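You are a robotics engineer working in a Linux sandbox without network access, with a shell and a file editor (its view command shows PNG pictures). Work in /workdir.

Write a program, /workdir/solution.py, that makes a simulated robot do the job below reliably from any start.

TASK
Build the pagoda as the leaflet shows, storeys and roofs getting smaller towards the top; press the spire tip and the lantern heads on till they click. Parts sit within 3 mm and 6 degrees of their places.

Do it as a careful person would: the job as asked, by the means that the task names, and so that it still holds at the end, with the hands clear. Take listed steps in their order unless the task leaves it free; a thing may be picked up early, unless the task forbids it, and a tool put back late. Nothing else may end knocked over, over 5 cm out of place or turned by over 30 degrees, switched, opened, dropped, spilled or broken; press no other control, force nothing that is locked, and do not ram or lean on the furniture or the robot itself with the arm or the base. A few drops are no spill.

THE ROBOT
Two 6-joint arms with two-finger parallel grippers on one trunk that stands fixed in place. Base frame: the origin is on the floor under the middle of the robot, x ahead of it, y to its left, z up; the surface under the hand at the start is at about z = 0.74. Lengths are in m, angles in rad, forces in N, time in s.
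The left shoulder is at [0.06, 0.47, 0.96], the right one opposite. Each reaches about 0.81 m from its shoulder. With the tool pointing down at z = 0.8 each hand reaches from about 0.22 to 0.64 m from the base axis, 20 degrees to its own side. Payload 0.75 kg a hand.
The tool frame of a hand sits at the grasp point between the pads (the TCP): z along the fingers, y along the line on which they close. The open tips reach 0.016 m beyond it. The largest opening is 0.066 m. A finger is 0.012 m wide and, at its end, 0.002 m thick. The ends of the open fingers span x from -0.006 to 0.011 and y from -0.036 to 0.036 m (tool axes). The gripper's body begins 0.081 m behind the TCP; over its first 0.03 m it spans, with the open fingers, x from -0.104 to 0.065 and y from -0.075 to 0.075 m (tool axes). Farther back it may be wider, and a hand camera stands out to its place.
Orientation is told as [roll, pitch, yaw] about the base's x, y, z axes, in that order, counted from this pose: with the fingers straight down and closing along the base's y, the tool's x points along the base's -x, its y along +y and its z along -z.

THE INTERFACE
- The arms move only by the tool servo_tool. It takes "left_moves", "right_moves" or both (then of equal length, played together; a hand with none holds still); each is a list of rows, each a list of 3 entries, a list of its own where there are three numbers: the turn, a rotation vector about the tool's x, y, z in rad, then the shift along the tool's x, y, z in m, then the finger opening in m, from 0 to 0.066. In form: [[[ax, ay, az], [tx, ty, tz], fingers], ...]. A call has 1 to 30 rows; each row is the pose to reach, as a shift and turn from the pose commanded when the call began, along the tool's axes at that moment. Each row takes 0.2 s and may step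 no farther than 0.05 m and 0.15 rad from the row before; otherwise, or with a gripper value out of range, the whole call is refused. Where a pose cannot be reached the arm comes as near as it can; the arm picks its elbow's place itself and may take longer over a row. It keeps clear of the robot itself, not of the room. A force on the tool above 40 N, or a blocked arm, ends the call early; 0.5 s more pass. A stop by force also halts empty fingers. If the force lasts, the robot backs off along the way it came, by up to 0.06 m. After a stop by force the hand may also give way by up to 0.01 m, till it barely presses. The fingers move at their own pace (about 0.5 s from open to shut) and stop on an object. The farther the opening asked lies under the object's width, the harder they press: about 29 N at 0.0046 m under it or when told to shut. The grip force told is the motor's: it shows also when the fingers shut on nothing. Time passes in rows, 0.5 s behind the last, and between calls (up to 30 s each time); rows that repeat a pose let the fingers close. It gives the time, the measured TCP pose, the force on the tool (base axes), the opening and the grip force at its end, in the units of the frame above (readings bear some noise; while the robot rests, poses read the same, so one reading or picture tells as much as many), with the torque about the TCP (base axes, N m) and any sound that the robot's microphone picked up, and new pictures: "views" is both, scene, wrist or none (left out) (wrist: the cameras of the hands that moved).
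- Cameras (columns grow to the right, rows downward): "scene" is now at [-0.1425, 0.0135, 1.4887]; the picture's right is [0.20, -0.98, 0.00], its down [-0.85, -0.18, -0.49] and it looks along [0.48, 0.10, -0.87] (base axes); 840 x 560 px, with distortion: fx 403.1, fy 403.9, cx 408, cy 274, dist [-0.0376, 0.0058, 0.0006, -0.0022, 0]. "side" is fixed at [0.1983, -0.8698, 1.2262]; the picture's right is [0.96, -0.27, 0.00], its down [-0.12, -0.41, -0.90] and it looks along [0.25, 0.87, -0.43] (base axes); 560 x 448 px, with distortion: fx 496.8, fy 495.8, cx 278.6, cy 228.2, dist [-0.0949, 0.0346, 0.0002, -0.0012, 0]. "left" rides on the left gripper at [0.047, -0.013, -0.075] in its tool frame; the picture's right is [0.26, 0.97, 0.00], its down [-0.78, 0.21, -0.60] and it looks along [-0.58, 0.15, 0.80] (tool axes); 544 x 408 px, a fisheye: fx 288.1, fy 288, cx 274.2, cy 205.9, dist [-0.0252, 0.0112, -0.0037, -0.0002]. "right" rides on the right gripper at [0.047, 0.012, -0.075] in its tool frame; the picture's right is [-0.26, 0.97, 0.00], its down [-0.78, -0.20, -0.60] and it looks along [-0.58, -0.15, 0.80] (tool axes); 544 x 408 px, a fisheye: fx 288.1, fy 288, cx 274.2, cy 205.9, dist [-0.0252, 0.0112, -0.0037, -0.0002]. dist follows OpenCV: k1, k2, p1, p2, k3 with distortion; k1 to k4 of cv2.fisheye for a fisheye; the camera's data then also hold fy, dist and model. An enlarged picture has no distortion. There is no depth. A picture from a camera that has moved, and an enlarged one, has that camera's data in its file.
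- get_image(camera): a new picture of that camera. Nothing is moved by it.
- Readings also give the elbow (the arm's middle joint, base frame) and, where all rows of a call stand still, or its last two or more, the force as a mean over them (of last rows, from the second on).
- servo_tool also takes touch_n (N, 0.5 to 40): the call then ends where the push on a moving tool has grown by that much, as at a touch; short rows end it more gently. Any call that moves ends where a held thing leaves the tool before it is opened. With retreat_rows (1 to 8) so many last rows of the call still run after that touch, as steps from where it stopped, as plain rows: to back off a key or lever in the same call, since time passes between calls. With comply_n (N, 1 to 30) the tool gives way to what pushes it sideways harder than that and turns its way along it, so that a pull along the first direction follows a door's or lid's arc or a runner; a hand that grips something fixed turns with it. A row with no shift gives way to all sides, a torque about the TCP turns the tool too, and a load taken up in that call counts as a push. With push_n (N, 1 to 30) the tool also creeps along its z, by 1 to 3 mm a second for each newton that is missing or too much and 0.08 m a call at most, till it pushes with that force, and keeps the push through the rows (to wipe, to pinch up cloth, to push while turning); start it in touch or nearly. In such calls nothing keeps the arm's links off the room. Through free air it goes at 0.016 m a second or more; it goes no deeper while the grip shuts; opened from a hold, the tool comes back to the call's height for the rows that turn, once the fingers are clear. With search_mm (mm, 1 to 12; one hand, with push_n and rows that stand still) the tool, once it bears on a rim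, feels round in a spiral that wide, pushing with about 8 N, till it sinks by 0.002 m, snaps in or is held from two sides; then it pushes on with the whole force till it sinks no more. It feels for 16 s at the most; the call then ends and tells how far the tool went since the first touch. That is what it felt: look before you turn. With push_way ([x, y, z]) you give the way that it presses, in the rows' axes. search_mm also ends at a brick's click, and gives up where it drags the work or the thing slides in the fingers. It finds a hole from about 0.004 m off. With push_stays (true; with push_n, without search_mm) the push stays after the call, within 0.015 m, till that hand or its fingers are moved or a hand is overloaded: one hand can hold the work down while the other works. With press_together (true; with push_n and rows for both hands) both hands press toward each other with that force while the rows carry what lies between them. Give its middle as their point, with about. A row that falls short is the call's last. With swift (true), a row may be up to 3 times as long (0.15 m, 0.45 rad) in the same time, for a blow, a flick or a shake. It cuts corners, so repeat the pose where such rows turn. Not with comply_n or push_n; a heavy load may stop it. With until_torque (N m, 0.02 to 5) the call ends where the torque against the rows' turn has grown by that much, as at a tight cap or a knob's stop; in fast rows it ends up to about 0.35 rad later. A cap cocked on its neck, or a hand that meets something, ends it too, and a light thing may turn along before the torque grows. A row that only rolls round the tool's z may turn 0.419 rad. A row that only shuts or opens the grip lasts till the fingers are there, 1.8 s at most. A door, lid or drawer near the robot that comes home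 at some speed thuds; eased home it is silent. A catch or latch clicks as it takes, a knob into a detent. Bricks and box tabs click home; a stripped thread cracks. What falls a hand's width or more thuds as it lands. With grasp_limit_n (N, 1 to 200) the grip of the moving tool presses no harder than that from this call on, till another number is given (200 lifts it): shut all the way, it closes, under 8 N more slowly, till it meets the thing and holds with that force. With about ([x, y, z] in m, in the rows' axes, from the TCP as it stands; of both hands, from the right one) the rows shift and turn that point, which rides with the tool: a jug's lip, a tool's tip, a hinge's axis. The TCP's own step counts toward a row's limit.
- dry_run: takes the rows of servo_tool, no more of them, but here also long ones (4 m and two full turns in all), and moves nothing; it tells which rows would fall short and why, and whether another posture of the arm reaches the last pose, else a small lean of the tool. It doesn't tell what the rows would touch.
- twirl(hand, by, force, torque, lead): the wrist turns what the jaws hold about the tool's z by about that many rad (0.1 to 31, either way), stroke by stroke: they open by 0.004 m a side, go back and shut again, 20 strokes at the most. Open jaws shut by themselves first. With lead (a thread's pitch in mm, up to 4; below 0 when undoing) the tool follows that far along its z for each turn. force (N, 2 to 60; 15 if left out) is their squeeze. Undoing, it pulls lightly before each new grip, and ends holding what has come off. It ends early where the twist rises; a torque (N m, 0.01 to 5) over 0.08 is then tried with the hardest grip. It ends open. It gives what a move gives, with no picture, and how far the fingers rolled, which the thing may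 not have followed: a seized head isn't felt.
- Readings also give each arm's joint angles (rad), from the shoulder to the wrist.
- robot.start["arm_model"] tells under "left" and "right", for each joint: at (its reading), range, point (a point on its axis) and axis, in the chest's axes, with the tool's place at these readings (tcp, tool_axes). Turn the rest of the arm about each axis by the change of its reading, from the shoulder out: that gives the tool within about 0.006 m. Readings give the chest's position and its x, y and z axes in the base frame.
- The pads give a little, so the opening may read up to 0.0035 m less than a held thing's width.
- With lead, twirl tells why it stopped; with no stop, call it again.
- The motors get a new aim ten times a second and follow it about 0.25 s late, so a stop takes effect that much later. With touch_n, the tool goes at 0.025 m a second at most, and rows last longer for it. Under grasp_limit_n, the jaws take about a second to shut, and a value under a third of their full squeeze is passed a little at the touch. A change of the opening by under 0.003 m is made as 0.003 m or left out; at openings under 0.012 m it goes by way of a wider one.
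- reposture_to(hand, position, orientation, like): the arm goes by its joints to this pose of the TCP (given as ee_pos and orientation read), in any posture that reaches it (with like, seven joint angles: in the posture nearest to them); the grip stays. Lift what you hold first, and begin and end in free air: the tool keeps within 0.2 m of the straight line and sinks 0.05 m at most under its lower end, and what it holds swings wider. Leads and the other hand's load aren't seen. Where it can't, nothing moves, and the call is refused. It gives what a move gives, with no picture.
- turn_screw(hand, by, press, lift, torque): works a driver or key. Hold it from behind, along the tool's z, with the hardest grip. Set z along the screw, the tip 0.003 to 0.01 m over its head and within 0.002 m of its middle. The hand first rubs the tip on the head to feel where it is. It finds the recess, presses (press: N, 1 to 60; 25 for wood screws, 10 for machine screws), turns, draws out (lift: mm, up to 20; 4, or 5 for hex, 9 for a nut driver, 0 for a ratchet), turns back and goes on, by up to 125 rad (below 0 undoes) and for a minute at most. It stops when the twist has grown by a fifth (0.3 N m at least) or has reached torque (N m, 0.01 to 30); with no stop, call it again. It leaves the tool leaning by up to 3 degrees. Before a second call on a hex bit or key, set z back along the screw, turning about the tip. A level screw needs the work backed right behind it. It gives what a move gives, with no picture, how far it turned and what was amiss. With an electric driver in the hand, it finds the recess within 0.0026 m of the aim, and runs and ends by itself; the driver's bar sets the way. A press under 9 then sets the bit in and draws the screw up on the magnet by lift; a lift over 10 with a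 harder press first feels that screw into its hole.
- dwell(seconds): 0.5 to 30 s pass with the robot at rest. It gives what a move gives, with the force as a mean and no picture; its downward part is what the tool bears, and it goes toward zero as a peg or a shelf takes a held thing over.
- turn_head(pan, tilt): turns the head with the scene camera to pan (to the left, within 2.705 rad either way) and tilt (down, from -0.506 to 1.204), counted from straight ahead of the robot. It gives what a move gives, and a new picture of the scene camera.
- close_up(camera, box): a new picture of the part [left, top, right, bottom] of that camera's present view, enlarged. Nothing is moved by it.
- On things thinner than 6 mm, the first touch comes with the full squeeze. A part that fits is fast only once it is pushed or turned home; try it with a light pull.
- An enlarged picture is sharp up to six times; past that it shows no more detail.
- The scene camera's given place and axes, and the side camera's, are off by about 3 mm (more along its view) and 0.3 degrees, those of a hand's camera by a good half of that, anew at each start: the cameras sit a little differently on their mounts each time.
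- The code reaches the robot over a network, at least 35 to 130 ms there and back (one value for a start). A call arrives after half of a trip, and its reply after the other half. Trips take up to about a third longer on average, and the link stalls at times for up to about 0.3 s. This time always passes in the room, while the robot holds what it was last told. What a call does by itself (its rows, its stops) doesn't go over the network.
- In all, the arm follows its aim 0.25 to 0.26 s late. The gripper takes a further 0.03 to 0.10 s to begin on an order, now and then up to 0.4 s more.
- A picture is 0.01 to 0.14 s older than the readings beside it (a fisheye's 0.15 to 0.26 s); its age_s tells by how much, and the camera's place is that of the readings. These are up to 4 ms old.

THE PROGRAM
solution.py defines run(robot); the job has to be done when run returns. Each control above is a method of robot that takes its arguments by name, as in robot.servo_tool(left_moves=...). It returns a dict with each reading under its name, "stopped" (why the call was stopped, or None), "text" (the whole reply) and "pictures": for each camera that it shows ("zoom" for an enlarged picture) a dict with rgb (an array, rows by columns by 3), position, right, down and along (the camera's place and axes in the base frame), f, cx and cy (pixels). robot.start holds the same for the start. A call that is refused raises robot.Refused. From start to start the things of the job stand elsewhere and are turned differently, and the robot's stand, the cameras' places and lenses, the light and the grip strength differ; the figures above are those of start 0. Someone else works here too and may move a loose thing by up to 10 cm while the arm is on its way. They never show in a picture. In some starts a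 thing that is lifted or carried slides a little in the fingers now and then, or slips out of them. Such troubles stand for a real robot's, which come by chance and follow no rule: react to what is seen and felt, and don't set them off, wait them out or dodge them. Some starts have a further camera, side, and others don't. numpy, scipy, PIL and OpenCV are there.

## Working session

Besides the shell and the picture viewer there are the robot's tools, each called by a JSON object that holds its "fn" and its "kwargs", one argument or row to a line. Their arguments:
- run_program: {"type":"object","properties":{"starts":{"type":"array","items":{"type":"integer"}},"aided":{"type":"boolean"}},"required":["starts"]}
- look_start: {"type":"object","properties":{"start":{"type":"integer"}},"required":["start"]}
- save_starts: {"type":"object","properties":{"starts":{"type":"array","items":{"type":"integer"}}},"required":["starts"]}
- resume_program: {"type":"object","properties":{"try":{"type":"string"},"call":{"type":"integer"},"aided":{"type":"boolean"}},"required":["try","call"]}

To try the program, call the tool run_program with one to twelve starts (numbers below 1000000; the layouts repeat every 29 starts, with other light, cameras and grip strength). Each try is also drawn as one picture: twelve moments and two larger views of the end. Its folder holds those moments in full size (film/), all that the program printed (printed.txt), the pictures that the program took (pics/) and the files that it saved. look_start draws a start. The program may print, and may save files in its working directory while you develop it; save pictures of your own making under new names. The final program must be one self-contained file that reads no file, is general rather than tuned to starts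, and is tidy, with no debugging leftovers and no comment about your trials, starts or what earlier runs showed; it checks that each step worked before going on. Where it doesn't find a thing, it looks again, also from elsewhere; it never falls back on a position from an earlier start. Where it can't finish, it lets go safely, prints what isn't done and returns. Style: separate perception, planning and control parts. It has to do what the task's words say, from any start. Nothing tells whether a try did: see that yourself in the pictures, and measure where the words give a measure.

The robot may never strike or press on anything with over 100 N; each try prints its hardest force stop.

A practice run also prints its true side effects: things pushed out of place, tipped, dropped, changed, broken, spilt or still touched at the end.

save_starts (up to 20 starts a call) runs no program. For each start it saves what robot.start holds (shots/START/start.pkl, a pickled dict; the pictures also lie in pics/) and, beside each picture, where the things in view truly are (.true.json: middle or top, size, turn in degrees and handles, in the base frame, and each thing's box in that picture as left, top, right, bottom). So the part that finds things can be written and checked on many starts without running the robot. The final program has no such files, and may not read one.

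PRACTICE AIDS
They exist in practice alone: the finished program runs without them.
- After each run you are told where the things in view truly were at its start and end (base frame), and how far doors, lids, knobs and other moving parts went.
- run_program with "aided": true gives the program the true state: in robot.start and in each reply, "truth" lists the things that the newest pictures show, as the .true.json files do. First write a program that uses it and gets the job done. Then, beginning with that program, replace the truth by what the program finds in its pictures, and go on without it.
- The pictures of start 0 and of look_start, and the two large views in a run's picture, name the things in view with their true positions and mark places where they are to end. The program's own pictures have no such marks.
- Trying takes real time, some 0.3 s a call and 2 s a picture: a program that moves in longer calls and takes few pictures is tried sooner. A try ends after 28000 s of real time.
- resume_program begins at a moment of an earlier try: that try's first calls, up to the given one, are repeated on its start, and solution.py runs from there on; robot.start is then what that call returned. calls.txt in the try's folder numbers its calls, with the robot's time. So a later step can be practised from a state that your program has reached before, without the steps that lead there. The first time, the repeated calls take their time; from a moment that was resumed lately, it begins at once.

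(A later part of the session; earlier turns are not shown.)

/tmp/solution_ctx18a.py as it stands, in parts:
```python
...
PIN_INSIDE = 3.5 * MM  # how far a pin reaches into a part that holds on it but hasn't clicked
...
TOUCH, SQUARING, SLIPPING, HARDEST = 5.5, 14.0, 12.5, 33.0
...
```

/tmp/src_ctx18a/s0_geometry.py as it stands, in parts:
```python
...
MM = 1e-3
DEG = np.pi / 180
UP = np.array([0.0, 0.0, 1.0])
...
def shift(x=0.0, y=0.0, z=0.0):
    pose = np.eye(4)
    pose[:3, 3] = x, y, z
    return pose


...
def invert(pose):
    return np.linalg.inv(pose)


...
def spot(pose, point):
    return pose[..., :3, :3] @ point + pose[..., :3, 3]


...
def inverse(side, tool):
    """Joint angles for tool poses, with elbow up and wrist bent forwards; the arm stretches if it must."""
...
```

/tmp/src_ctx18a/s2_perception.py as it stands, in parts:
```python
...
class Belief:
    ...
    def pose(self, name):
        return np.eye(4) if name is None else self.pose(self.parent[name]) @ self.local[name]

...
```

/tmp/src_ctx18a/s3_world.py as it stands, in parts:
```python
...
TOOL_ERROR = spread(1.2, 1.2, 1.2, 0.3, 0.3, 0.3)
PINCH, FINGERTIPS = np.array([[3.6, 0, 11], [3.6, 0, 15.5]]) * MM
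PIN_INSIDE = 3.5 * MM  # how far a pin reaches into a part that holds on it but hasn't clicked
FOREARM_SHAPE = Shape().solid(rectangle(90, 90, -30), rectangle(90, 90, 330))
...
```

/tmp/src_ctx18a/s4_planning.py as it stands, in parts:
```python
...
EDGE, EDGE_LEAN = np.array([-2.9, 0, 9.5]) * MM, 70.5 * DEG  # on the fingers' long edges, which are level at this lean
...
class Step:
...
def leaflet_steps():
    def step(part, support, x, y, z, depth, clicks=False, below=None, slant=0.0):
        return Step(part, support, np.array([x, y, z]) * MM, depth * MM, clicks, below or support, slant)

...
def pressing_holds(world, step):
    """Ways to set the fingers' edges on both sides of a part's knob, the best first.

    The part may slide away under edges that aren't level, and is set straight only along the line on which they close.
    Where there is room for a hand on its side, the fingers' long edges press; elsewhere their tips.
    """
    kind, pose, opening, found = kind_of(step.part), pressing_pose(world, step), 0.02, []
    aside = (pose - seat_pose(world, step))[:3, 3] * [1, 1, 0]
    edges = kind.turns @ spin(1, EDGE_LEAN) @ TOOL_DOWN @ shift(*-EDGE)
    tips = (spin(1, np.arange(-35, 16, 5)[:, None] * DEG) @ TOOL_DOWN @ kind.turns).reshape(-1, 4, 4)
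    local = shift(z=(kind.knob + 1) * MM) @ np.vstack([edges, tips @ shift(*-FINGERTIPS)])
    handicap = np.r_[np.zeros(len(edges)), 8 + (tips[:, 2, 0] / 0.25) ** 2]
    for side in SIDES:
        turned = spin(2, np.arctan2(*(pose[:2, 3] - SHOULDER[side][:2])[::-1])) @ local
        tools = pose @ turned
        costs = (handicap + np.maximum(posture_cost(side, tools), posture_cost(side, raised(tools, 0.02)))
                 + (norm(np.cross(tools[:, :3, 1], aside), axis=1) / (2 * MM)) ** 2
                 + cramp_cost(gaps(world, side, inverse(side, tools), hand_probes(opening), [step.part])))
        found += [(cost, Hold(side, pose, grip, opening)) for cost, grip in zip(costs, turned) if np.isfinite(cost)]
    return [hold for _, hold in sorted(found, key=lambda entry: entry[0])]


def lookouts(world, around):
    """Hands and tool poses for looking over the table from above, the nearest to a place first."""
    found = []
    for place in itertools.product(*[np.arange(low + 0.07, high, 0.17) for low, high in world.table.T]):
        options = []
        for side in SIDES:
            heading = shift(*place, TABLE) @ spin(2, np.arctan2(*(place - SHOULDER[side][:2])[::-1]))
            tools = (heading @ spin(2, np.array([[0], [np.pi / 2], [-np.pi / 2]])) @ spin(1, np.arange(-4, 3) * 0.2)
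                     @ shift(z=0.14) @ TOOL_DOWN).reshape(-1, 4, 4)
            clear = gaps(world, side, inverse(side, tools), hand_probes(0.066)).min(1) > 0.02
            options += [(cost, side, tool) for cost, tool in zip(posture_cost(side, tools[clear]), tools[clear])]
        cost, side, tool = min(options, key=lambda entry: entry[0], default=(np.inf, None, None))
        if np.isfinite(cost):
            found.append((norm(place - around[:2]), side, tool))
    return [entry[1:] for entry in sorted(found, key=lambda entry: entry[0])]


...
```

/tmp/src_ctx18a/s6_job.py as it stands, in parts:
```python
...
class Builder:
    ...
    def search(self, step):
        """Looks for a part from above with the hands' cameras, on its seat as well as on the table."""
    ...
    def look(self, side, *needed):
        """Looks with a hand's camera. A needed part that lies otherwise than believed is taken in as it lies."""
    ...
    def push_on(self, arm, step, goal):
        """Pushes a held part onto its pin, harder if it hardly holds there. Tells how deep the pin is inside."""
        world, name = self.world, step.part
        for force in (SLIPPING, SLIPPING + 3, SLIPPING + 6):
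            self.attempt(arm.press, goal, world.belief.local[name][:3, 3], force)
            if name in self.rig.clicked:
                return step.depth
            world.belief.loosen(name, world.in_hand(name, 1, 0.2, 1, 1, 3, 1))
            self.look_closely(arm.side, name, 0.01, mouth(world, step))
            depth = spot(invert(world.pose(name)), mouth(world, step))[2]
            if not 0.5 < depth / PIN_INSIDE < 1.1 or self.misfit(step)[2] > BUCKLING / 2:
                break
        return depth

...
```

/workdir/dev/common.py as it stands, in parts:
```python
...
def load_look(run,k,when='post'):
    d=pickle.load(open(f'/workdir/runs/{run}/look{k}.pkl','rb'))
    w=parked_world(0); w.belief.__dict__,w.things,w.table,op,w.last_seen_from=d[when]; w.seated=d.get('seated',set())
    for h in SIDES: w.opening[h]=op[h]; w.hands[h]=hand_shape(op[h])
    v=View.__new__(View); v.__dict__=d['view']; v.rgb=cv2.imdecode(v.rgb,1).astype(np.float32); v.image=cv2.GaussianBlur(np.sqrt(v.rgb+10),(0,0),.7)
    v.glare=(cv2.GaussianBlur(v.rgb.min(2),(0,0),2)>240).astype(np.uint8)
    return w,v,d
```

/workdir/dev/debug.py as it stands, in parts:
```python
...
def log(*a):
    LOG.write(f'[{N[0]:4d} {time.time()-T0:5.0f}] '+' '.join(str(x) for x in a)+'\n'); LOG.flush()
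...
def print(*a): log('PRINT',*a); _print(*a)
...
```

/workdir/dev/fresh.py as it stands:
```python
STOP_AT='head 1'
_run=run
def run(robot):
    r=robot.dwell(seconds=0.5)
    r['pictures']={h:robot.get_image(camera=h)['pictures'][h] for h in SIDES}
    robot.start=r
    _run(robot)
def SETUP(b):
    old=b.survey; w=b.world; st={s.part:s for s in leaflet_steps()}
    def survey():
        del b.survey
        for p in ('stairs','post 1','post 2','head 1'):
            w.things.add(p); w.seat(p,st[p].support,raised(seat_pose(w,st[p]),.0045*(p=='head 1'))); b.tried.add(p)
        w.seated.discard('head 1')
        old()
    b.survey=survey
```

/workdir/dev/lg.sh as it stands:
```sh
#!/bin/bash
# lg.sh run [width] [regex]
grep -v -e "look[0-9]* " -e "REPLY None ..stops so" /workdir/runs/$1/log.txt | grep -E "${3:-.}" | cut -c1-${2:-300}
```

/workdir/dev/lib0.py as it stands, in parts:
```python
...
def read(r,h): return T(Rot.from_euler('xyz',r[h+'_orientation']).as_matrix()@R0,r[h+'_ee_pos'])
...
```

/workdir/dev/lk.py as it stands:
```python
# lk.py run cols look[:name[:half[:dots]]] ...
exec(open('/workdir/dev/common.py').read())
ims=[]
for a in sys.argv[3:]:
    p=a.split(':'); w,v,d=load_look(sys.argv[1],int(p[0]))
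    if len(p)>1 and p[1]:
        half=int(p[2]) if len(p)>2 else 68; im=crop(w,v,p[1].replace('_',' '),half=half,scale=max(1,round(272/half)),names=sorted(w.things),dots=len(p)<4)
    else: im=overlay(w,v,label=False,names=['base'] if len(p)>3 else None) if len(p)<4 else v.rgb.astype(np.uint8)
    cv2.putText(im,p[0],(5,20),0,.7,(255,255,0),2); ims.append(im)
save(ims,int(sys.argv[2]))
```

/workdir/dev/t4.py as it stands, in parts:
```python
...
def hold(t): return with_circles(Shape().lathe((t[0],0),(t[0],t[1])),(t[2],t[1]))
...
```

{"fn": "resume_program", "kwargs": {
  "try": "047_start320",
  "call": 272
}}

```text
start 320: the program ran to its end; ended at 1052 s after 367 calls; force stops 1, the hardest at 40 N; side effects: none; picture: runs/049_start320/film.png
truly, at the start (base frame, m): pagoda base middle [0.421, 0.079, 0.76], turned 98.0 degrees; stone stairs middle [0.286, -0.109, 0.761], turned -36.0 degrees; first storey middle [0.599, -0.284, 0.752], turned -102.0 degrees; first roof middle [0.507, 0.262, 0.762], turned -90.0 degrees; second storey middle [0.425, -0.1, 0.758], turned -90.0 degrees; second roof middle [0.368, 0.258, 0.762], turned -90.0 degrees; third storey middle [0.536, -0.363, 0.752], turned 178.0 degrees; third roof middle [0.518, 0.397, 0.762], turned -3.0 degrees; fourth storey middle [0.635, -0.183, 0.752], turned 26.0 degrees; fourth roof middle [0.293, 0.408, 0.762], turned -90.0 degrees; fifth storey middle [0.5, -0.185, 0.758], turned -90.0 degrees; fifth roof middle [0.403, 0.408, 0.765], turned -90.0 degrees; spire middle [0.425, -0.275, 0.777], turned -90.0 degrees; spire ring middle [0.35, -0.1, 0.752], turned -90.0 degrees; spire ring middle [0.361, -0.146, 0.752], turned -141.0 degrees; spire ring middle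 [0.491, -0.289, 0.752], turned -3.0 degrees
truly, at the end (base frame, m): pagoda base middle [0.517, 0.076, 0.76], turned 97.0 degrees; stone stairs middle [0.547, 0.08, 0.761], turned 97.0 degrees; first storey middle [0.599, -0.284, 0.752], turned -102.0 degrees; first roof middle [0.507, 0.262, 0.762], turned -90.0 degrees; second storey middle [0.425, -0.1, 0.758], turned -90.0 degrees; second roof middle [0.368, 0.258, 0.762], turned -90.0 degrees; third storey middle [0.536, -0.363, 0.752], turned 178.0 degrees; third roof middle [0.518, 0.397, 0.762], turned -3.0 degrees; fourth storey middle [0.635, -0.183, 0.752], turned 26.0 degrees; fourth roof middle [0.293, 0.408, 0.762], turned -90.0 degrees; fifth storey middle [0.5, -0.185, 0.758], turned -90.0 degrees; fifth roof middle [0.403, 0.408, 0.765], turned -90.0 degrees; spire middle [0.425, -0.275, 0.777], turned -90.0 degrees; spire ring middle [0.35, -0.1, 0.752], turned -90.0 degrees; spire ring middle [0.361, -0.146, 0.752], turned -141.0 degrees; spire ring middle [0.491, -0.289, 0.752], turned -3.0 degrees
Trouble: the head 1 didn't click.
Trouble: the head 1 didn't click.
Trouble: the head 1 didn't click.
Trouble: the left arm was stopped: stopped (left hand): the force on the tool passed its limit at 40 N (the readings are from after the stop); the commanded pose is now the measured one.
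Trouble: the head 1 didn't click.
Trouble: the head 1 didn't click.
The pagoda is built.
calls 364 looks 40 real 1006s cpu 107s
```

```bash
cd /workdir; bash dev/lg.sh 049_start320 1300 "PRESS|press|seat head|push_on|approach|STRAIGHT"
```

```text
[  12   432] PRESS head 1
[  26   467]   approach up [1.6 0.0 -1.0] [-0.1 -0.8 0.6] [0.0 0.8 0.2] [-0.3 -0.5 0.1] n 8 tilt [0.0 0.2 0.1]
[  42   486]   press y-33 x-1 [-0.71 1.05 0.86 0.02 0.67 0.04] [1.0 0.7 7.5]0w7 [1.2 0.2 7.5]0w7 [-1.3 0.2 6.1]1w7 [-1.7 0.4 5.9]2w7 [-0.5 -0.0 7.2]1w7 [0.1 0.4 6.6]3w7 [-0.6 0.5 5.8]6w7 [-0.9 1.3 5.2]9w7 [-0.9 1.3 5.0]11w7 [-0.7 0.9 5.1]8w7 [0.3 -0.0 4.5]13w7 [-0.1 -0.4 4.3]14w7 [-0.4 -0.1 4.0]18w7 [-8.6 6.5 -18.8]1w7
[  47   495]   seat head 1 [-1.9 -0.1 5.8] tilt 11.9 truth err None
[  58   514] PRESS head 1
[  67   530]   approach up [-0.1 0.5 -3.2] [-0.2 -0.3 -0.4] n 3 tilt [0.1 0.1 -0.1]
[ 103   574]   press y25 x-19 [-0.72 1.06 0.77 0.10 0.77 -2.57] [-3.2 0.7 7.9]-1w8 [-0.5 -1.0 11.3]0w8 [0.4 -0.3 10.6]0w8 [-1.8 1.7 7.2]3w8 [-2.2 1.2 6.8]4w8 [-0.6 -0.4 7.4]4w8 [-0.1 -0.0 6.9]6w8 [-0.1 0.4 6.1]10w8 [0.0 0.5 5.4]14w8 [-1.8 0.9 4.6]16w8 [-0.9 0.8 4.6]16w8 [-0.4 0.0 4.8]16w8 [-0.7 -1.1 4.9]19w8 [-0.7 -1.3 4.9]19w8 [-0.9 -1.1 4.7]20w8 [-1.0 -1.1 4.6]20w8 [-0.9 -0.9 4.7]20w8 [-0.9 -0.8 4.7]20w8 [-0.8 -0.9 4.7]20w8 [-0.6 -0.6 4.8]19w8 [-0.7 -0.6 4.6]22w8 [-0.7 -0.3 4.5]26w8 [-1.4 0.7 4.2]29w8 [-1.3 0.8 4.3]29w8 [-0.5 0.1 4.8]27w8 [0.2 -0.3 4.4]33w8 [0.1 -0.4 4.3]36w8 [0.1 -0.4 4.3]36w8 [-1.0 0.4 3.9]35w8 [-0.0 -0.1 4.6]27w8 [0.2 -0.3 4.8]22w8 [1.6 -1.7 5.5]14w8 [1.9 -2.0 5.6]9w8 [1.6 -1.1 5.5]5w8
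[ 108   585]   seat head 1 [-3.7 -2.5 6.1] tilt 5.6 truth err None
[ 119   601] PRESS head 1
[ 128   620]   approach up [-0.1 -0.4 -1.8] [-0.2 -0.3 -0.4] n 3 tilt [-0.3 0.2 0.3]
[ 138   632]   press y-33 x-8 [-0.71 1.06 0.80 0.03 0.70 -0.21] [0.8 0.0 10.0]0w7 [-0.4 -0.3 9.4]1w7 [-2.1 1.3 7.8]6w8 [-0.8 0.8 7.8]4w7 [-0.7 0.8 7.5]6w7 [-2.3 2.2 2.7]7w7 [-2.7 2.6 0.8]8w7 [-1.0 1.4 -0.1]8w7
[ 143   644]   seat head 1 [-4.9 -4.8 7.8] tilt 1.1 truth err None
[ 154   661] PRESS head 1
[ 164   682]   approach up [-0.5 0.6 -0.9] n 4 tilt [-0.0 0.2 -0.0]
[ 206   736]   press y15 x-25 [-0.74 1.15 0.57 0.15 0.93 -2.32] [5.2 -0.2 11.1]-1w6 [4.6 -1.1 11.2]-1w6 [2.1 0.3 8.9]-1w6 [0.4 -0.3 11.6]0w6 [-0.6 0.8 8.4]2w7 [-2.2 1.6 8.0]3w7 [-0.6 0.5 8.7]2w7 [-0.0 -0.6 7.8]6w7 [-1.7 0.1 7.4]8w7 [-1.3 -0.7 7.2]10w7 [-1.5 -0.7 7.1]9w7 [-1.0 -1.1 7.2]8w7 [-1.0 -1.0 7.1]8w7 [-1.1 -0.8 7.1]8w7 [-0.8 -0.6 7.2]10w7 [-0.2 -1.4 7.0]12w7 [-0.9 -0.3 6.9]12w7 [-0.8 -0.7 6.7]15w7 [-1.2 0.1 6.4]16w8 [-1.2 0.1 6.4]18w8 [-0.4 -0.8 6.5]18w8 [-0.6 -1.0 6.2]19w8 [-1.1 -1.0 5.8]24w7 [-1.6 -1.1 5.6]24w7 [-1.8 -1.4 5.6]24w7 [-1.9 -1.8 5.8]23w7 [-2.0 -2.0 5.9]23w8 [-2.1 -1.7 5.8]23w8 [-1.9 -2.2 5.6]23w8 [-1.8 -2.2 5.7]22w8 [-1.5 -1.9 5.7]24w8 [-0.8 -1.0 5.9]24w7 [-0.4 -0.4 6.2]24w7 [-0.0 -0.9 6.0]28w8 [-0.7 1.1 5.5]29w7 [-0.7 1.2 5.5]31w7 [-0.6 1.0 5.5]28w7 [0.2 -1.1 5.5]33w8 [-0.9 -0.5 5.1]32w8
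[ 211   747]   seat head 1 [0.2 -0.1 5.9] tilt 17.2 truth err None
[ 222   763] STRAIGHTEN head 1 right [584.  19. 804.] lean47 o36 q[ 0.77  1.07  0.88 -0.22  0.37 -0.14]
[ 234   791]   approach up [5.3 -2.7 -4.2] [3.3 1.6 -0.0] [-0.3 -0.1 -1.1] n 4 tilt [-0.2 0.2 0.2]
[ 260   832]   press y-45 x-2 [0.73 1.15 0.75 0.30 0.48 -0.55] [1.6 -1.0 6.4]-1 [-1.4 -0.3 6.6]0 [-0.9 0.7 6.8]-2 [-0.9 0.8 6.7]0 [-1.2 0.8 6.5]1 [-1.1 0.6 6.5]2 [-0.9 0.5 6.4]2 [-1.0 0.5 6.3]5 [-1.5 0.0 6.3]8 [-0.5 -0.7 5.9]6 [-0.7 0.2 5.8]10 [-0.9 -0.4 5.2]12 [-0.3 -1.1 4.8]14 [-1.8 0.5 4.3]14 [-1.7 0.5 4.2]16 [0.2 0.4 4.1]11 [0.3 0.9 4.2]5
[ 261   835]   push_on True pin in part [1.3 -1.5 4.2] tilt 1
[ 266   849]   seat head 1 [0.5 1.4 5.3] tilt 3.4 truth err None
[ 266   849] PRESS head 1
[ 279   874]   approach up [0.2 0.2 -0.6] n 4 tilt [-0.1 0.2 -0.1]
[ 294   893]   press y-36 x1 [-0.71 1.04 0.83 0.06 0.66 0.03] [-0.8 -1.5 8.3]-1w6 [0.5 -0.6 8.1]-1w6 [-0.2 -0.1 6.0]0w6 [-2.3 1.6 4.7]4w6 [-1.5 0.9 5.0]3w6 [-1.2 0.4 5.2]3w6 [-0.5 1.2 5.1]3w6 [0.1 0.8 5.4]3w6 [-0.3 0.2 4.9]5w6 [0.1 -0.1 4.7]9w6 [-1.7 2.0 0.4]11w7 [-1.1 1.6 -0.5]11w7 [0.5 -0.5 0.2]5w7
[ 299   903]   seat head 1 [-4.2 -3.9 6.3] tilt 4.3 truth err None
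[ 310   919] PRESS head 1
[ 329   954]   approach up [0.1 -0.1 -3.1] [0.7 1.5 -1.1] [-1.8 -0.2 -3.0] [-1.0 -2.0 -0.3] [-2.0 0.6 -1.9] [-0.3 1.1 -2.4] n 13 tilt [0.4 0.1 -0.1]
[ 348   979]   press y0 x32 [-0.72 1.08 0.72 0.05 0.79 1.59] [7.0 -6.2 9.6]0w7 [5.1 -5.2 8.4]0w7 [3.0 -3.4 8.6]3w7 [2.6 -2.6 8.7]0w7 [0.0 -0.3 8.8]4w7 [-0.4 0.0 8.8]4w7 [-0.1 0.5 8.6]6w7 [-1.4 1.7 8.4]9w8 [-1.4 0.1 8.7]8w7 [0.1 0.1 8.3]9w7 [-0.3 1.0 8.4]12w8 [0.1 0.7 7.7]13w8 [-0.9 0.8 4.5]16*w8 [-0.6 0.3 3.9]15*w8 [-0.6 0.2 3.9]16*w8 [-0.2 0.5 4.0]12*w8 [0.9 -0.3 4.6]5*w7
[ 353   989]   seat head 1 [0.8 0.1 0.9] tilt 5.2 truth err None
```

```bash
cd /workdir && grep -n "def hand_shape" -B14 -A24 src/s1_*.py; grep -n "EDGE" src/*.py | head -4; python - <<'EOF'
import re,glob,collections
rows=[]
for f in sorted(glob.glob('/workdir/runs/0[34]*_start*/log.txt')):
    if int(f.split('/')[-2][:3])<33 or '049' in f: continue
    L=open(f).read().split('\n')
    for i,l in enumerate(L):
        m=re.search(r'PRESS (head \d)',l)
        if m:
            for l2 in L[i+1:i+12]:
                p=re.search(r'press y(-?\d+) x(-?\d+)',l2)
                if p:
                    c=re.search(r'\](\d+)\*',l2); first=re.search(r'\] \[[^\]]*\]-?\d+(\*?)',l2)
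                    rows.append((int(p[1]),int(p[2]),'pre' if first and first[1] else c[1] if c else 'NO',f.split('/')[-2][9:])); break
for r in sorted(rows): print(*r,end=' | ')
EOF
```

```text
168-    return shape
169-
170-
171-def leaflet_shape():
172-    shape = Shape()
173-    face = np.array([[x, y, z] for x, z, side in ((-74, 3, 1), (74, 260, -1)) for y in (-210 * side, 210 * side)])
174-    shape.loop(face)
175-    return shape.solid(face, face * [1, 1, 0])
176-
177-
178-def finger_point(sign, opening, x, z, outward=0.0):
179-    return [x, sign * (opening / MM / 2 - 0.16 + 0.096 * (16 - z) + outward), z]
180-
181-
182:def hand_shape(opening):
183-    """The gripper in the tool's axes. Only the fingers have edges: they calibrate the hand camera."""
184-    shape = Shape()
185-    for sign in (-1, 1):
186-        toe, heel, back, front, toe_out, heel_out, back_out, front_out, eye, eye_back, eye_front = (
187-            finger_point(sign, opening, *where) for where in (
188-                (9.1, 15.5), (-0.8, 15.5), (-24, -50), (20, -40), (9.1, 15.5, 1.6), (-0.8, 15.5, 1.6),
189-                (-24, -50, 22), (20, -40, 20.7), (2.55, -3.6), (-15.8, -55), (13.1, -42)))
190-        for a, b in ((toe, heel), (heel, back), (toe, front), (toe_out, front_out), (eye, eye_back),
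191-                     (eye, eye_front)):
192-            shape.line(a, b)
193-        shape.solid(toe, heel, back, front, toe_out, heel_out, back_out, front_out)
194-        shape.solid(*[finger_point(sign, opening, x, z, outward) for outward in (0, 22) for x, z in (
195-            (20, -41), (29, -50), (30, -58), (22, -82), (-18, -82), (-26, -55))])
196-    shape.solid(rectangle(60, 150, -82), rectangle(70, 150, -115))
197-    shape.solid(rectangle(50, 46, -83, x=-80), rectangle(90, 46, -150, x=-60))
198-    return shape.solid(rectangle(60, 50, -115), rectangle(60, 50, -220))
199-
200-
201-def hand_probes(opening):
202-    """Balls (x, y, z, radius) that cover the gripper, with a safety margin that grows away from the tips."""
203-    balls = []
204-    for sign, z in itertools.product((-1, 1), (15.5, 11, 6, 0, -8, -18, -30, -42, -55, -70)):
205-        rise = 15.5 - max(z, -50)
206-        for x in np.linspace(-0.8 - 0.355 * rise, 9.1 + 0.2 * rise + 7 * (z < -45), 3):
src/s1_models.py:293:UPRIGHT, ON_EDGE, LYING, UPSIDE_DOWN = spin(1, np.array([0, 75, 90, 180]) * DEG)
src/s1_models.py:325:                                      (UPRIGHT, UPSIDE_DOWN, ON_EDGE), wobble=2.5)
src/s4_planning.py:8:EDGE, EDGE_LEAN = np.array([-2.9, 0, 9.5]) * MM, 70.5 * DEG  # on the fingers' long edges, which are level at this lean
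src/s4_planning.py:447:    edges = kind.turns @ spin(1, EDGE_LEAN) @ TOOL_DOWN @ shift(*-EDGE)
-16 -1 18 330 | -16 0 20 282 | -15 0 15 183 | -15 0 19 175 | -11 -1 16 290 | -10 1 18 86 | -5 -2 13 248 | -5 0 18 74 | -5 0 19 252 | -4 5 16 185 | -1 -1 13 191 | -1 -1 19 259 | -1 0 12 273 | -1 0 17 274 | -1 0 20 184 | -1 0 4 302 | -1 0 NO 101 | 0 -2 17 90 | 0 -1 10 191 | 0 -1 13 110 | 0 -1 13 97 | 0 -1 16 63 | 0 -1 17 176 | 0 -1 17 305 | 0 -1 20 185 | 0 -1 20 259 | 0 -1 22 290 | 0 -1 23 295 | 0 -1 25 72 | 0 -1 4 113 | 0 -1 pre 199 | 0 -1 pre 233 | 0 0 10 102 | 0 0 10 320 | 0 0 11 310 | 0 0 11 46 | 0 0 12 108 | 0 0 12 177 | 0 0 12 233 | 0 0 12 243 | 0 0 12 274 | 0 0 12 316 | 0 0 12 60 | 0 0 12 78 | 0 0 13 111 | 0 0 13 199 | 0 0 13 201 | 0 0 13 207 | 0 0 13 283 | 0 0 13 72 | 0 0 14 46 | 0 0 15 199 | 0 0 16 150 | 0 0 16 182 | 0 0 17 100 | 0 0 17 130 | 0 0 17 237 | 0 0 17 298 | 0 0 18 106 | 0 0 19 168 | 0 0 19 201 | 0 0 19 252 | 0 0 2 86 | 0 0 20 130 | 0 0 20 172 | 0 0 20 248 | 0 0 20 48 | 0 0 22 63 | 0 1 13 110 | 0 1 13 160 | 0 1 14 145 | 0 1 14 316 | 0 1 22 99 | 0 1 pre 164 | 0 1 pre 237 | 0 1 pre 72 | 0 1 pre 86 | 0 1 pre 86 | 0 2 pre 168 | 0 5 pre 164 | 1 2 pre 248 | 1 2 pre 90 | 1 8 pre 183 | 5 1 pre 248 | 5 3 NO 101 | 
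```

```bash
cd /workdir && python - <<'EOF'
exec(open('/workdir/dev/ed.py').read())
import re
p='/workdir/src/s4_planning.py'; s=open(p).read()
old='''    local = shift(z=(kind.knob + 1) * MM) @ np.vstack([edges, tips @ shift(*-FINGERTIPS)])
'''
new='''    contacts = [FINGERTIPS if abs(slope) < 0.3 else HEEL if slope > 0 else TOE for slope in tips[:, 2, 0]]
    local = shift(z=(kind.knob + 1) * MM) @ np.vstack([edges, tips @ [shift(*-contact) for contact in contacts]])
'''
assert old in s; s=s.replace(old,new)
old='''    Where there is room for a hand on its side, the fingers' long edges press; elsewhere their tips.
'''
new='''    Where there is room for a hand on its side, the fingers' long edges press; elsewhere their tips, or the tips' lower
    corners if the hand has to lean far.
'''
assert old in s; s=s.replace(old,new)
old='''70.5 * DEG  # on the fingers' long edges, which are level at this lean
'''
new=old+'''HEEL, FINGERTIPS, TOE = np.array([[x, 0, 15.5] for x in (0, 3.6, 8.3)]) * MM
'''
assert old in s; s=s.replace(old,new); open(p,'w').write(s)
p='/workdir/src/s3_world.py'; s=open(p).read()
old='PINCH, FINGERTIPS = np.array([[3.6, 0, 11], [3.6, 0, 15.5]]) * MM\n'
assert old in s; s=s.replace(old,'PINCH = np.array([3.6, 0, 11]) * MM\n'); open(p,'w').write(s)
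EOF
grep -n "FINGERTIPS" src/*.py; sed -n 1,22p src/s4_planning.py; ./mk.sh "$(cat dev/fresh.py)"; ls runs/049_start320/state*; OMP_NUM_THREADS=1 python - <<'EOF'
exec(open('/workdir/dev/common.py').read())
w,v,d=load_look('049_start320',3); st={s.part:s for s in leaflet_steps()}
for h in pressing_holds(w,st['head 1'])[:6]:
    T=h.pose@h.grip; print(h.side,np.degrees(np.arcsin(T[2,:2])).round(),spot(invert(h.grip),.02*UP)*1e3,inverse(h.side,T))
EOF
```

```text
src/s4_planning.py:9:HEEL, FINGERTIPS, TOE = np.array([[x, 0, 15.5] for x in (0, 3.6, 8.3)]) * MM
src/s4_planning.py:451:    contacts = [FINGERTIPS if abs(slope) < 0.3 else HEEL if slope > 0 else TOE for slope in tips[:, 2, 0]]
# ======================================================================================================
# Planning
# ======================================================================================================

HOVER = 0.035
TIGHT, FAR = 0.0006, 0.03  # the least gap to work at, and the widest that matters
HOP_COST, MOST_CHECKS = 3.0, 300
EDGE, EDGE_LEAN = np.array([-2.9, 0, 9.5]) * MM, 70.5 * DEG  # on the fingers' long edges, which are level at this lean
HEEL, FINGERTIPS, TOE = np.array([[x, 0, 15.5] for x in (0, 3.6, 8.3)]) * MM
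SIGHT = np.array([-0.47, 0, 0.88])  # the way from a hand's camera to its fingertips, in the tool's axes
TOWER_FOOT = np.array([0, 25, 30])
# Where there is no room for a proper grip, a part is taken as if it were turned by a skew and lay higher by a rise.
MAKESHIFTS = sorted(itertools.product(np.array([0, 10, -10, 20, -20, 30, -30, 45, -45, 60, -60]) * DEG, (0, 3 * MM)),
                    key=lambda entry: abs(entry[0]) + 150 * entry[1])
SPARE = np.array([0.2, 0.05, 0.2, 0.2, 0.2, 0.2])
PARKED = {side: inverse(side, shift(0.1, 0.78 * sign, 1.1) @ spin(2, 1.45 * sign) @ TOOL_DOWN)
          for side, sign in zip(SIDES, (1, -1))}
FOREARM_BALLS = np.array([[0, 0, z, 0.045] for z in np.linspace(0, FOREARM, 6)])
ROBOT_BODY = Shape().solid(*[rectangle(500, 1300, z, x=-66) for z in (0, 842)])
for shoulder in SHOULDER.values():
    ROBOT_BODY.solid(*[rectangle(205, 205, z, y=shoulder[1] / MM, x=shoulder[0] / MM) for z in (835, 1000)])

runs/049_start320/state108.pkl
runs/049_start320/state119.pkl
runs/049_start320/state12.pkl
runs/049_start320/state143.pkl
runs/049_start320/state154.pkl
runs/049_start320/state211.pkl
runs/049_start320/state222.pkl
runs/049_start320/state266.pkl
runs/049_start320/state299.pkl
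runs/049_start320/state310.pkl
runs/049_start320/state353.pkl
runs/049_start320/state47.pkl
runs/049_start320/state58.pkl
left [-35.   0.] [ 8.3  0.  15.5] [-0.702  1.045  0.784 -0.     0.702  0.   ]
left [-34.  -9.] [ 8.3 -0.  15.5] [-0.698  1.044  0.787 -0.003  0.7   -0.256]
left [-34.   9.] [ 8.3 -0.  15.5] [-0.705  1.044  0.787  0.003  0.7    0.256]
left [26. 14.] [ 0.   0.  15.5] [-0.702  1.094  0.667  0.     0.857  2.618]
left [ 26. -14.] [ 0.  -0.  15.5] [-0.702  1.094  0.667  0.     0.857 -2.618]
left [30. 17.] [ 0.   0.  15.5] [-0.702  1.015  0.859 -0.     0.656  2.618]
```

{"fn": "resume_program", "kwargs": {
  "try": "047_start320",
  "call": 272
}}

```text
start 320: the program ran to its end; ended at 1999 s after 406 calls; force stops 0; side effects: none; picture: runs/050_start320/film.png
truly, at the start (base frame, m): pagoda base middle [0.421, 0.079, 0.76], turned 98.0 degrees; stone stairs middle [0.286, -0.109, 0.761], turned -36.0 degrees; first storey middle [0.599, -0.284, 0.752], turned -102.0 degrees; first roof middle [0.507, 0.262, 0.762], turned -90.0 degrees; second storey middle [0.425, -0.1, 0.758], turned -90.0 degrees; second roof middle [0.368, 0.258, 0.762], turned -90.0 degrees; third storey middle [0.536, -0.363, 0.752], turned 178.0 degrees; third roof middle [0.518, 0.397, 0.762], turned -3.0 degrees; fourth storey middle [0.635, -0.183, 0.752], turned 26.0 degrees; fourth roof middle [0.293, 0.408, 0.762], turned -90.0 degrees; fifth storey middle [0.5, -0.185, 0.758], turned -90.0 degrees; fifth roof middle [0.403, 0.408, 0.765], turned -90.0 degrees; spire middle [0.425, -0.275, 0.777], turned -90.0 degrees; spire ring middle [0.35, -0.1, 0.752], turned -90.0 degrees; spire ring middle [0.361, -0.146, 0.752], turned -141.0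 degrees; spire ring middle [0.491, -0.289, 0.752], turned -3.0 degrees
truly, at the end (base frame, m): pagoda base middle [0.519, 0.076, 0.76], turned 97.0 degrees; stone stairs middle [0.549, 0.08, 0.761], turned 97.0 degrees; first storey middle [0.599, -0.284, 0.752], turned -102.0 degrees; first roof middle [0.507, 0.262, 0.762], turned -90.0 degrees; second storey middle [0.425, -0.1, 0.758], turned -90.0 degrees; second roof middle [0.368, 0.258, 0.762], turned -90.0 degrees; third storey middle [0.536, -0.363, 0.752], turned 178.0 degrees; third roof middle [0.518, 0.397, 0.762], turned -3.0 degrees; fourth storey middle [0.635, -0.183, 0.752], turned 26.0 degrees; fourth roof middle [0.293, 0.408, 0.762], turned -90.0 degrees; fifth storey middle [0.5, -0.185, 0.758], turned -90.0 degrees; fifth roof middle [0.403, 0.408, 0.765], turned -90.0 degrees; spire middle [0.425, -0.275, 0.777], turned -90.0 degrees; spire ring middle [0.35, -0.1, 0.752], turned -90.0 degrees; spire ring middle [0.361, -0.146, 0.752], turned -141.0 degrees; spire ring middle [0.491, -0.289, 0.752], turned -3.0 degrees
Trouble: the head 1 didn't click.
Trouble: the head 1 didn't click.
Trouble: the head 1 isn't on its seat.
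Trouble: the post 1 isn't as it was.
Trouble: the fingers didn't close on the post 1.
Trouble: the post 1 isn't as it was.
Trouble: the fingers didn't close on the post 1.
Trouble: the post 1 isn't as it was.
Trouble: the post 1 isn't as it was.
Trouble: reposture_to was refused: it found no way there; nothing moved.
Not done: post 1, head 1.
calls 403 looks 69 real 2239s cpu 1162s
```

```bash
cd /workdir; bash dev/lg.sh 050_start320 1300 "PRESS|press|seat head|push_on|approach|STRAIGHT|PRINT" | head -16; grep -n "look[2-9] " runs/050_start320/log.txt | cut -c1-220; OMP_NUM_THREADS=1 python dev/lk.py 050_start320 3 2 3 4 5 7 8
```

```text
[  12    53] PRESS head 1
[  22    86]   approach up [1.3 0.8 -0.9] [-0.1 -0.4 0.6] n 4 tilt [-0.2 -0.1 -0.0]
[  34   101]   press y-35 x-0 [-0.71 1.06 0.79 0.05 0.70 0.03] [1.1 0.8 6.1]-1w7 [-0.1 0.9 5.8]1w7 [-0.8 -0.1 5.5]2w7 [-1.3 1.3 5.0]5w7 [-1.2 0.5 5.6]4w7 [0.0 -0.3 5.7]3w7 [0.2 0.5 4.9]7w7 [-0.8 0.2 3.8]10w7 [-2.4 1.6 -0.0]11w7 [-2.0 1.5 -0.4]8w7
[  39   111]   seat head 1 [-3.5 -3.1 7.0] tilt 1.4 truth err None
[  39   111] PRINT Trouble: the head 1 didn't click.
[  50   127] PRESS head 1
[  59   145]   approach up [-0.7 -0.3 -3.3] [0.2 0.5 -0.3] n 3 tilt [0.0 0.2 0.3]
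[ 101   202]   press y12 x26 [-0.71 1.16 0.54 0.01 0.96 2.13] [1.8 -5.0 7.9]0w8 [1.4 -3.2 7.9]1w8 [0.2 -0.8 7.7]0w7 [-1.6 1.2 7.1]1w8 [-1.4 1.3 7.7]2w7 [1.2 -1.0 7.9]3w7 [-0.7 0.7 7.5]2w7 [-0.1 -0.2 7.4]5w7 [-1.0 1.0 7.2]7w8 [-1.3 1.0 7.1]7w8 [0.3 -0.4 7.2]6w8 [0.4 -0.2 6.8]10w8 [-0.6 0.8 6.6]13w7 [-0.3 1.2 6.1]17w7 [0.2 0.9 6.0]16w7 [0.9 0.9 5.9]18w7 [1.0 1.3 5.7]20w7 [0.9 1.3 5.7]19w7 [-0.1 1.3 5.8]19w7 [-0.3 1.2 5.8]20w7 [0.5 1.2 5.7]22w7 [0.6 1.3 5.7]22w7 [0.7 1.2 5.9]22w8 [0.7 1.2 5.9]22w8 [0.9 1.1 5.9]22w8 [0.9 1.0 5.8]23w8 [1.0 0.2 5.8]22w8 [1.1 -0.1 5.6]24w8 [-1.6 1.7 5.2]28w7 [-1.4 1.4 5.1]28w7 [-0.5 -0.2 5.5]28w8 [-0.0 -0.6 5.4]30w8 [0.6 -0.7 5.0]34w8 [0.9 -0.9 5.1]34w8 [-0.4 0.3 4.7]35w8 [0.1 0.0 5.3]28w8 [0.5 -1.0 5.8]20w8 [2.1 -2.4 6.2]14w8 [1.3 -1.8 6.4]9w8 [-0.5 -1.3 6.6]5w8
[ 106   211]   seat head 1 [-3.8 -4.2 5.3] tilt 5.1 truth err None
[ 106   211] PRINT Trouble: the head 1 didn't click.
[ 117   229] PRESS head 1
[ 130   248]   approach up [0.2 0.1 -2.7] [-0.3 -1.2 0.8] [-1.4 0.4 -1.8] [-0.7 0.2 -1.5] n 7 tilt [0.1 0.1 0.2]
[ 164   285]   press y17 x-23 [-0.72 1.15 0.58 -0.02 0.92 -2.05] [6.6 -0.8 10.5]-1w6 [5.5 -0.6 9.8]-1w6 [2.6 -0.4 9.4]1w6 [1.8 -0.6 9.8]1w6 [0.3 -0.0 9.7]1w6 [-0.8 0.5 9.8]2w6 [-1.3 1.0 9.6]5w6 [-0.1 0.3 9.5]5w6 [-0.9 1.1 9.4]8w6 [-1.0 1.2 9.3]7w6 [-0.1 -0.2 9.6]6w6 [-0.7 0.2 9.1]10w6 [0.3 0.5 9.1]12w6 [1.3 1.3 7.9]15w7 [1.7 1.5 8.0]14w7 [1.2 1.8 7.8]15w7 [1.0 1.4 7.9]14w7 [0.8 1.2 7.8]14w7 [0.2 0.5 7.9]15w7 [0.3 0.4 7.8]18w7 [-0.4 0.5 7.6]21w7 [0.2 0.9 7.5]24w8 [-0.3 2.2 7.3]25w8 [0.0 2.7 7.2]24w8 [1.1 2.0 7.6]25w8 [1.0 1.4 7.5]26w8 [0.7 1.1 7.4]25w8 [-5.3 -2.6 0.5]25*w8 [-13.5 -11.5 -3.0]18*w7 [-13.8 -13.3 -3.1]12*w7 [-12.1 -14.1 -2.6]8*w6 [-9.9 -13.8 -1.0]6*w6
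[ 168   293] PRINT Trouble: the head 1 isn't on its seat.
[ 182   483] PRINT Trouble: the post 1 isn't as it was.
[ 216   733]   approach up [0.5 3.4 -0.8] [1.8 0.5 1.9] [-6.3 3.4 -1.3] [0.2 0.2 -0.1] n 6 tilt [0.1 0.1 0.1]
4:[  16    79]   look2 left f288 0.6s x1: head 1 0.67/133/2.8/s2, base 0.70/29/0.2/s0, post 1 0.63/27/0.5/s1, storey 4 0.96/100/5.1/s6, storey 5 0.90/54/0.3/s0, parts tray 0.86/63/0.2/s0, storey 1 0.83/142/0.6/s1, leafle
5:[  17    80]   look3 left f1179 0.4s x1: head 1 0.74/132/0.7/s6, post 1 0.68/27/0.3/s3, base 0.79/20/0.5/s3  
8:[  38   108]   look4 left f288 0.6s x1: head 1 0.68/138/6.7/s26, base 0.67/33/0.2/s0, post 1 0.47/51/1.0/s1, parts tray 0.79/71/0.3/s0, storey 4 0.95/80/0.3/s1, storey 5 0.88/60/0.1/s0, storey 1 0.78/133/0.2/s1, leafle
9:[  39   110]   look5 left f1343 0.5s x2: head 1 0.72/138/2.3/s8, post 1 0.40/41/1.8/s4  
13:[  50   127]   look6 scene f1528 0.9s x1: parts tray 0.90/500/0.8/s1, base 0.83/302/0.1/s0, roof tray 0.91/260/0.7/s1, roof 5 0.94/168/0.8/s0, storey 2 0.91/144/0.5/s0, head 1 0.63/140/3.1/s10, roof 1 0.93/139/1.6/s0,
16:[  54   138]   look7 left f288 0.7s x1: head 1 0.71/73/1.2/s0, base 0.76/49/1.0/s2, storey 2 0.93/126/2.0/s2, storey 4 0.84/138/1.0/s2, stairs 0.67/36/0.5/s2, post 1 NO, ring 1 0.72/121/0.9/s2, leaflet 0.99/26/0.2/s0,
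17:[  55   140]   look8 left f1362 0.8s x3: head 1 0.84/75/0.5/s5, post 1 NO, base 0.76/22/0.3/s5  
20:[ 105   208]   look9 left f288 0.7s x1: head 1 0.60/97/2.0/s3, stairs 0.78/53/0.2/s0, base 0.68/51/0.3/s1, storey 2 0.94/144/0.4/s1, post 1 0.35/30/1.5/s3, storey 4 0.86/138/0.4/s1, parts tray 0.71/230/0.2/s0, ring 1 
```

View /workdir/pics/x.png

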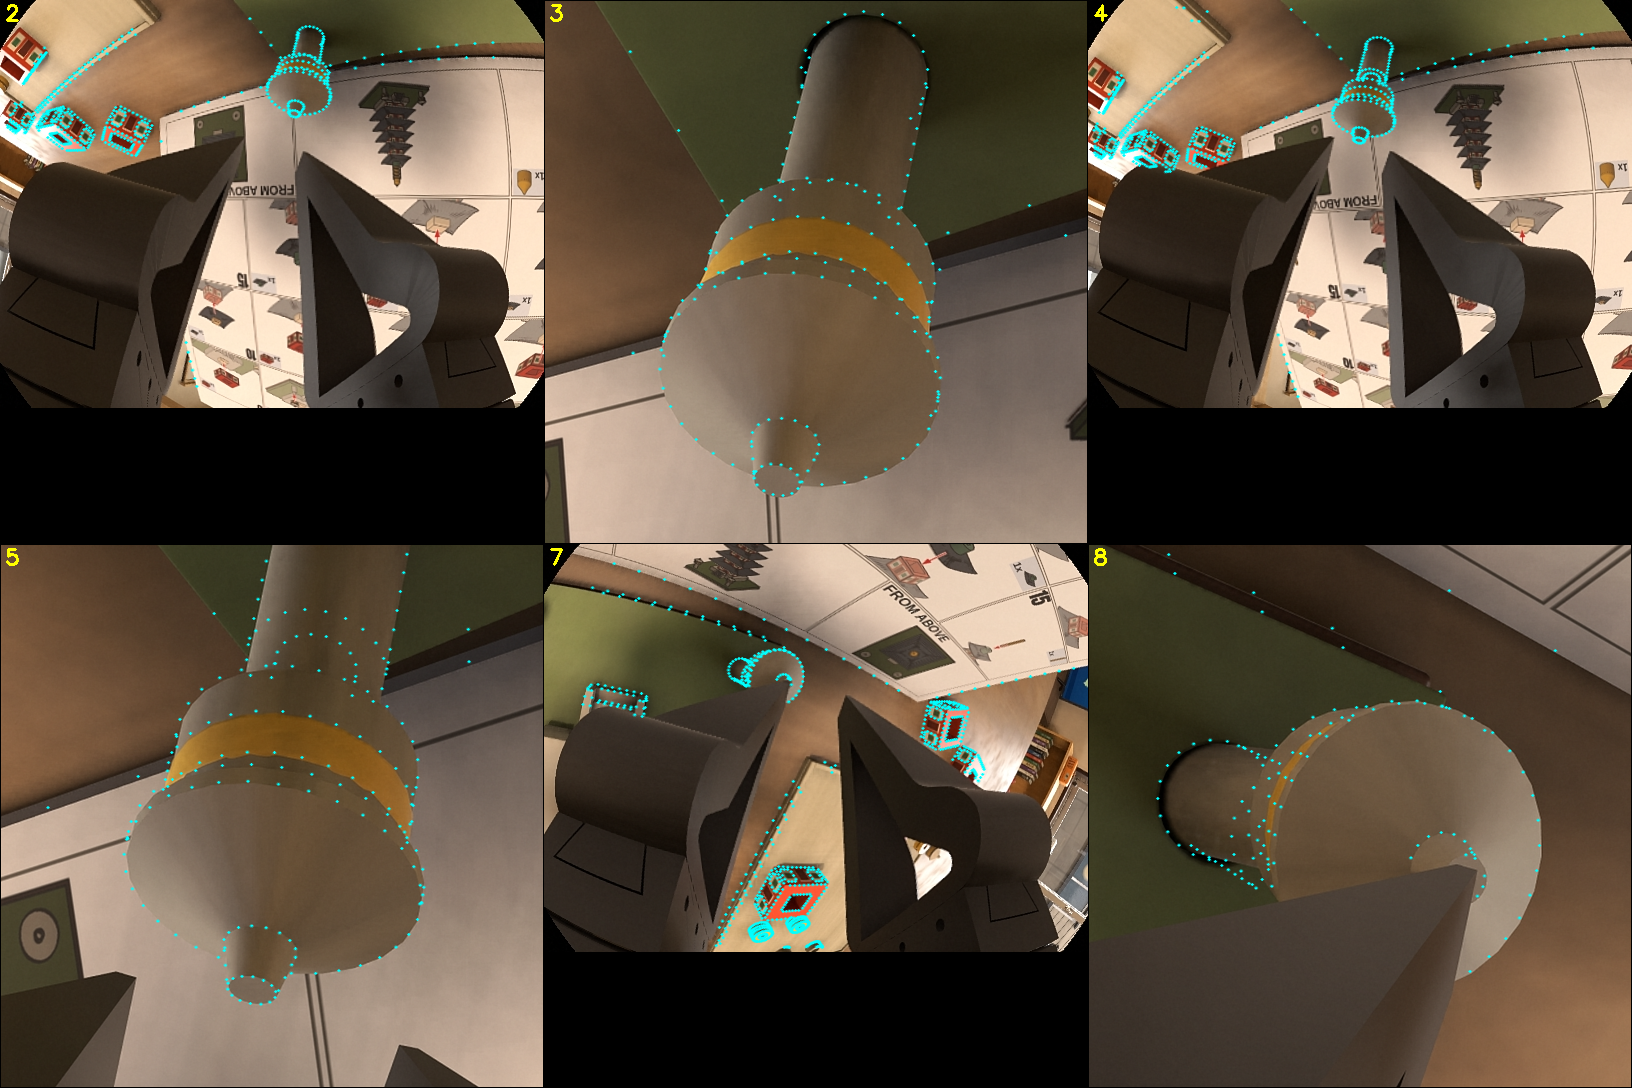

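```bash
cd /workdir && cp /tmp/src_ctx18a/* src/ && python - <<'EOF'
p='/workdir/src/s4_planning.py'; s=open(p).read()
old='''def lookouts(world, around):'''
new='''def pressable(world, step):
    """Whether the fingers can press on a part with their edges about level; far out, a hand leans too much."""
    leans = [np.arccos(np.clip(-hold.grip[2, 2], -1, 1)) for hold in pressing_holds(world, step)[:1]]
    return any(min(lean, abs(lean - EDGE_LEAN)) < 18 * DEG for lean in leans)


'''+old
assert s.count(old)==1; s=s.replace(old,new); open(p,'w').write(s)
p='/workdir/src/s6_job.py'; s=open(p).read()
old='''        """Pushes a held part onto its pin, harder if it hardly holds there. Tells how deep the pin is inside."""
        world, name = self.world, step.part
        for force in (SLIPPING, SLIPPING + 3, SLIPPING + 6):
'''
new='''        """Pushes a held part onto its pin. Tells how deep the pin is inside.

        The push gets harder if the part hardly holds there, or if it can't be pressed home once it is let go.
        """
        world, name = self.world, step.part
        rounds, enough = (3, 1.1) if pressable(world, step) else (5, np.inf)
        for force in SLIPPING + 3 * np.arange(rounds):
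'''
assert old in s; s=s.replace(old,new)
old='depth / PIN_INSIDE < 1.1 or'
assert old in s; s=s.replace(old,'depth / PIN_INSIDE < enough or'); open(p,'w').write(s)
EOF
./mk.sh final; awk 'length>120' solution.py | wc -l; diff /tmp/solution_ctx18a.py solution.py; OMP_NUM_THREADS=1 python - <<'EOF'
exec(open('/workdir/dev/common.py').read())
import re
st={s.part:s for s in leaflet_steps()}
w,v,d=load_look('049_start320',3); print('far',pressable(w,st['head 1']))
for run in ['048_start328','048_start330','048_start320']+[os.path.basename(r) for r in sorted(glob.glob('/workdir/runs/046_*'))]:
    part=None; look=None; out=[]
    for l in open(f'/workdir/runs/{run}/log.txt'):
        m=re.search(r'MOUNT (head \d|tip)',l); part=m[1] if m else part
        m=re.search(r' look(\d+) ',l); look=int(m[1]) if m else look
        if 'push_on' in l:
            w,v,d=load_look(run,look); t=time.process_time(); out.append((part,pressable(w,st[part]),round(time.process_time()-t,1)))
    print(run,out)
EOF
```

```text
0
1748a1749,1754
> def pressable(world, step):
>     """Whether the fingers can press on a part with their edges about level; far out, a hand leans too much."""
>     leans = [np.arccos(np.clip(-hold.grip[2, 2], -1, 1)) for hold in pressing_holds(world, step)[:1]]
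>     return any(min(lean, abs(lean - EDGE_LEAN)) < 18 * DEG for lean in leans)
> 
> 
2391c2397,2400
<         """Pushes a held part onto its pin, harder if it hardly holds there. Tells how deep the pin is inside."""
---
>         """Pushes a held part onto its pin. Tells how deep the pin is inside.
> 
>         The push gets harder if the part hardly holds there, or if it can't be pressed home once it is let go.
>         """
2393c2402,2403
<         for force in (SLIPPING, SLIPPING + 3, SLIPPING + 6):
---
>         rounds, enough = (3, 1.1) if pressable(world, step) else (5, np.inf)
>         for force in SLIPPING + 3 * np.arange(rounds):
2400c2410
<             if not 0.5 < depth / PIN_INSIDE < 1.1 or self.misfit(step)[2] > BUCKLING / 2:
---
>             if not 0.5 < depth / PIN_INSIDE < enough or self.misfit(step)[2] > BUCKLING / 2:
far False
048_start328 [('head 1', True, 0.0), ('head 2', True, 0.0)]
048_start330 [('head 1', True, 0.0), ('head 2', True, 0.0)]
048_start320 [('head 1', True, 0.0), ('head 2', True, 0.0)]
046_start290 [('head 1', True, 0.0), ('head 2', True, 0.1), ('tip', True, 0.0)]
046_start295 [('head 1', True, 0.0), ('head 2', True, 0.0), ('tip', True, 0.1)]
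046_start298 [('head 1', True, 0.0), ('head 2', True, 0.0), ('tip', True, 0.0)]
046_start302 [('head 1', True, 0.0), ('head 1', True, 0.0), ('head 2', True, 0.0), ('tip', True, 0.0)]
046_start305 [('head 1', True, 0.0), ('head 2', True, 0.0), ('tip', True, 0.0)]
046_start310 [('head 1', True, 0.0), ('head 2', True, 0.0), ('tip', True, 0.0)]
046_start316 [('head 1', True, 0.0), ('head 2', True, 0.0), ('tip', True, 0.0)]
```

```bash
cd /workdir && cp -r src /tmp/src_ctx18b && cp solution.py /tmp/solution_ctx18b.py && md5sum solution.py && python -c "import solution"
```

```text
0cd0c3cfc238d1b591c45a171b3b9a83  solution.py
```

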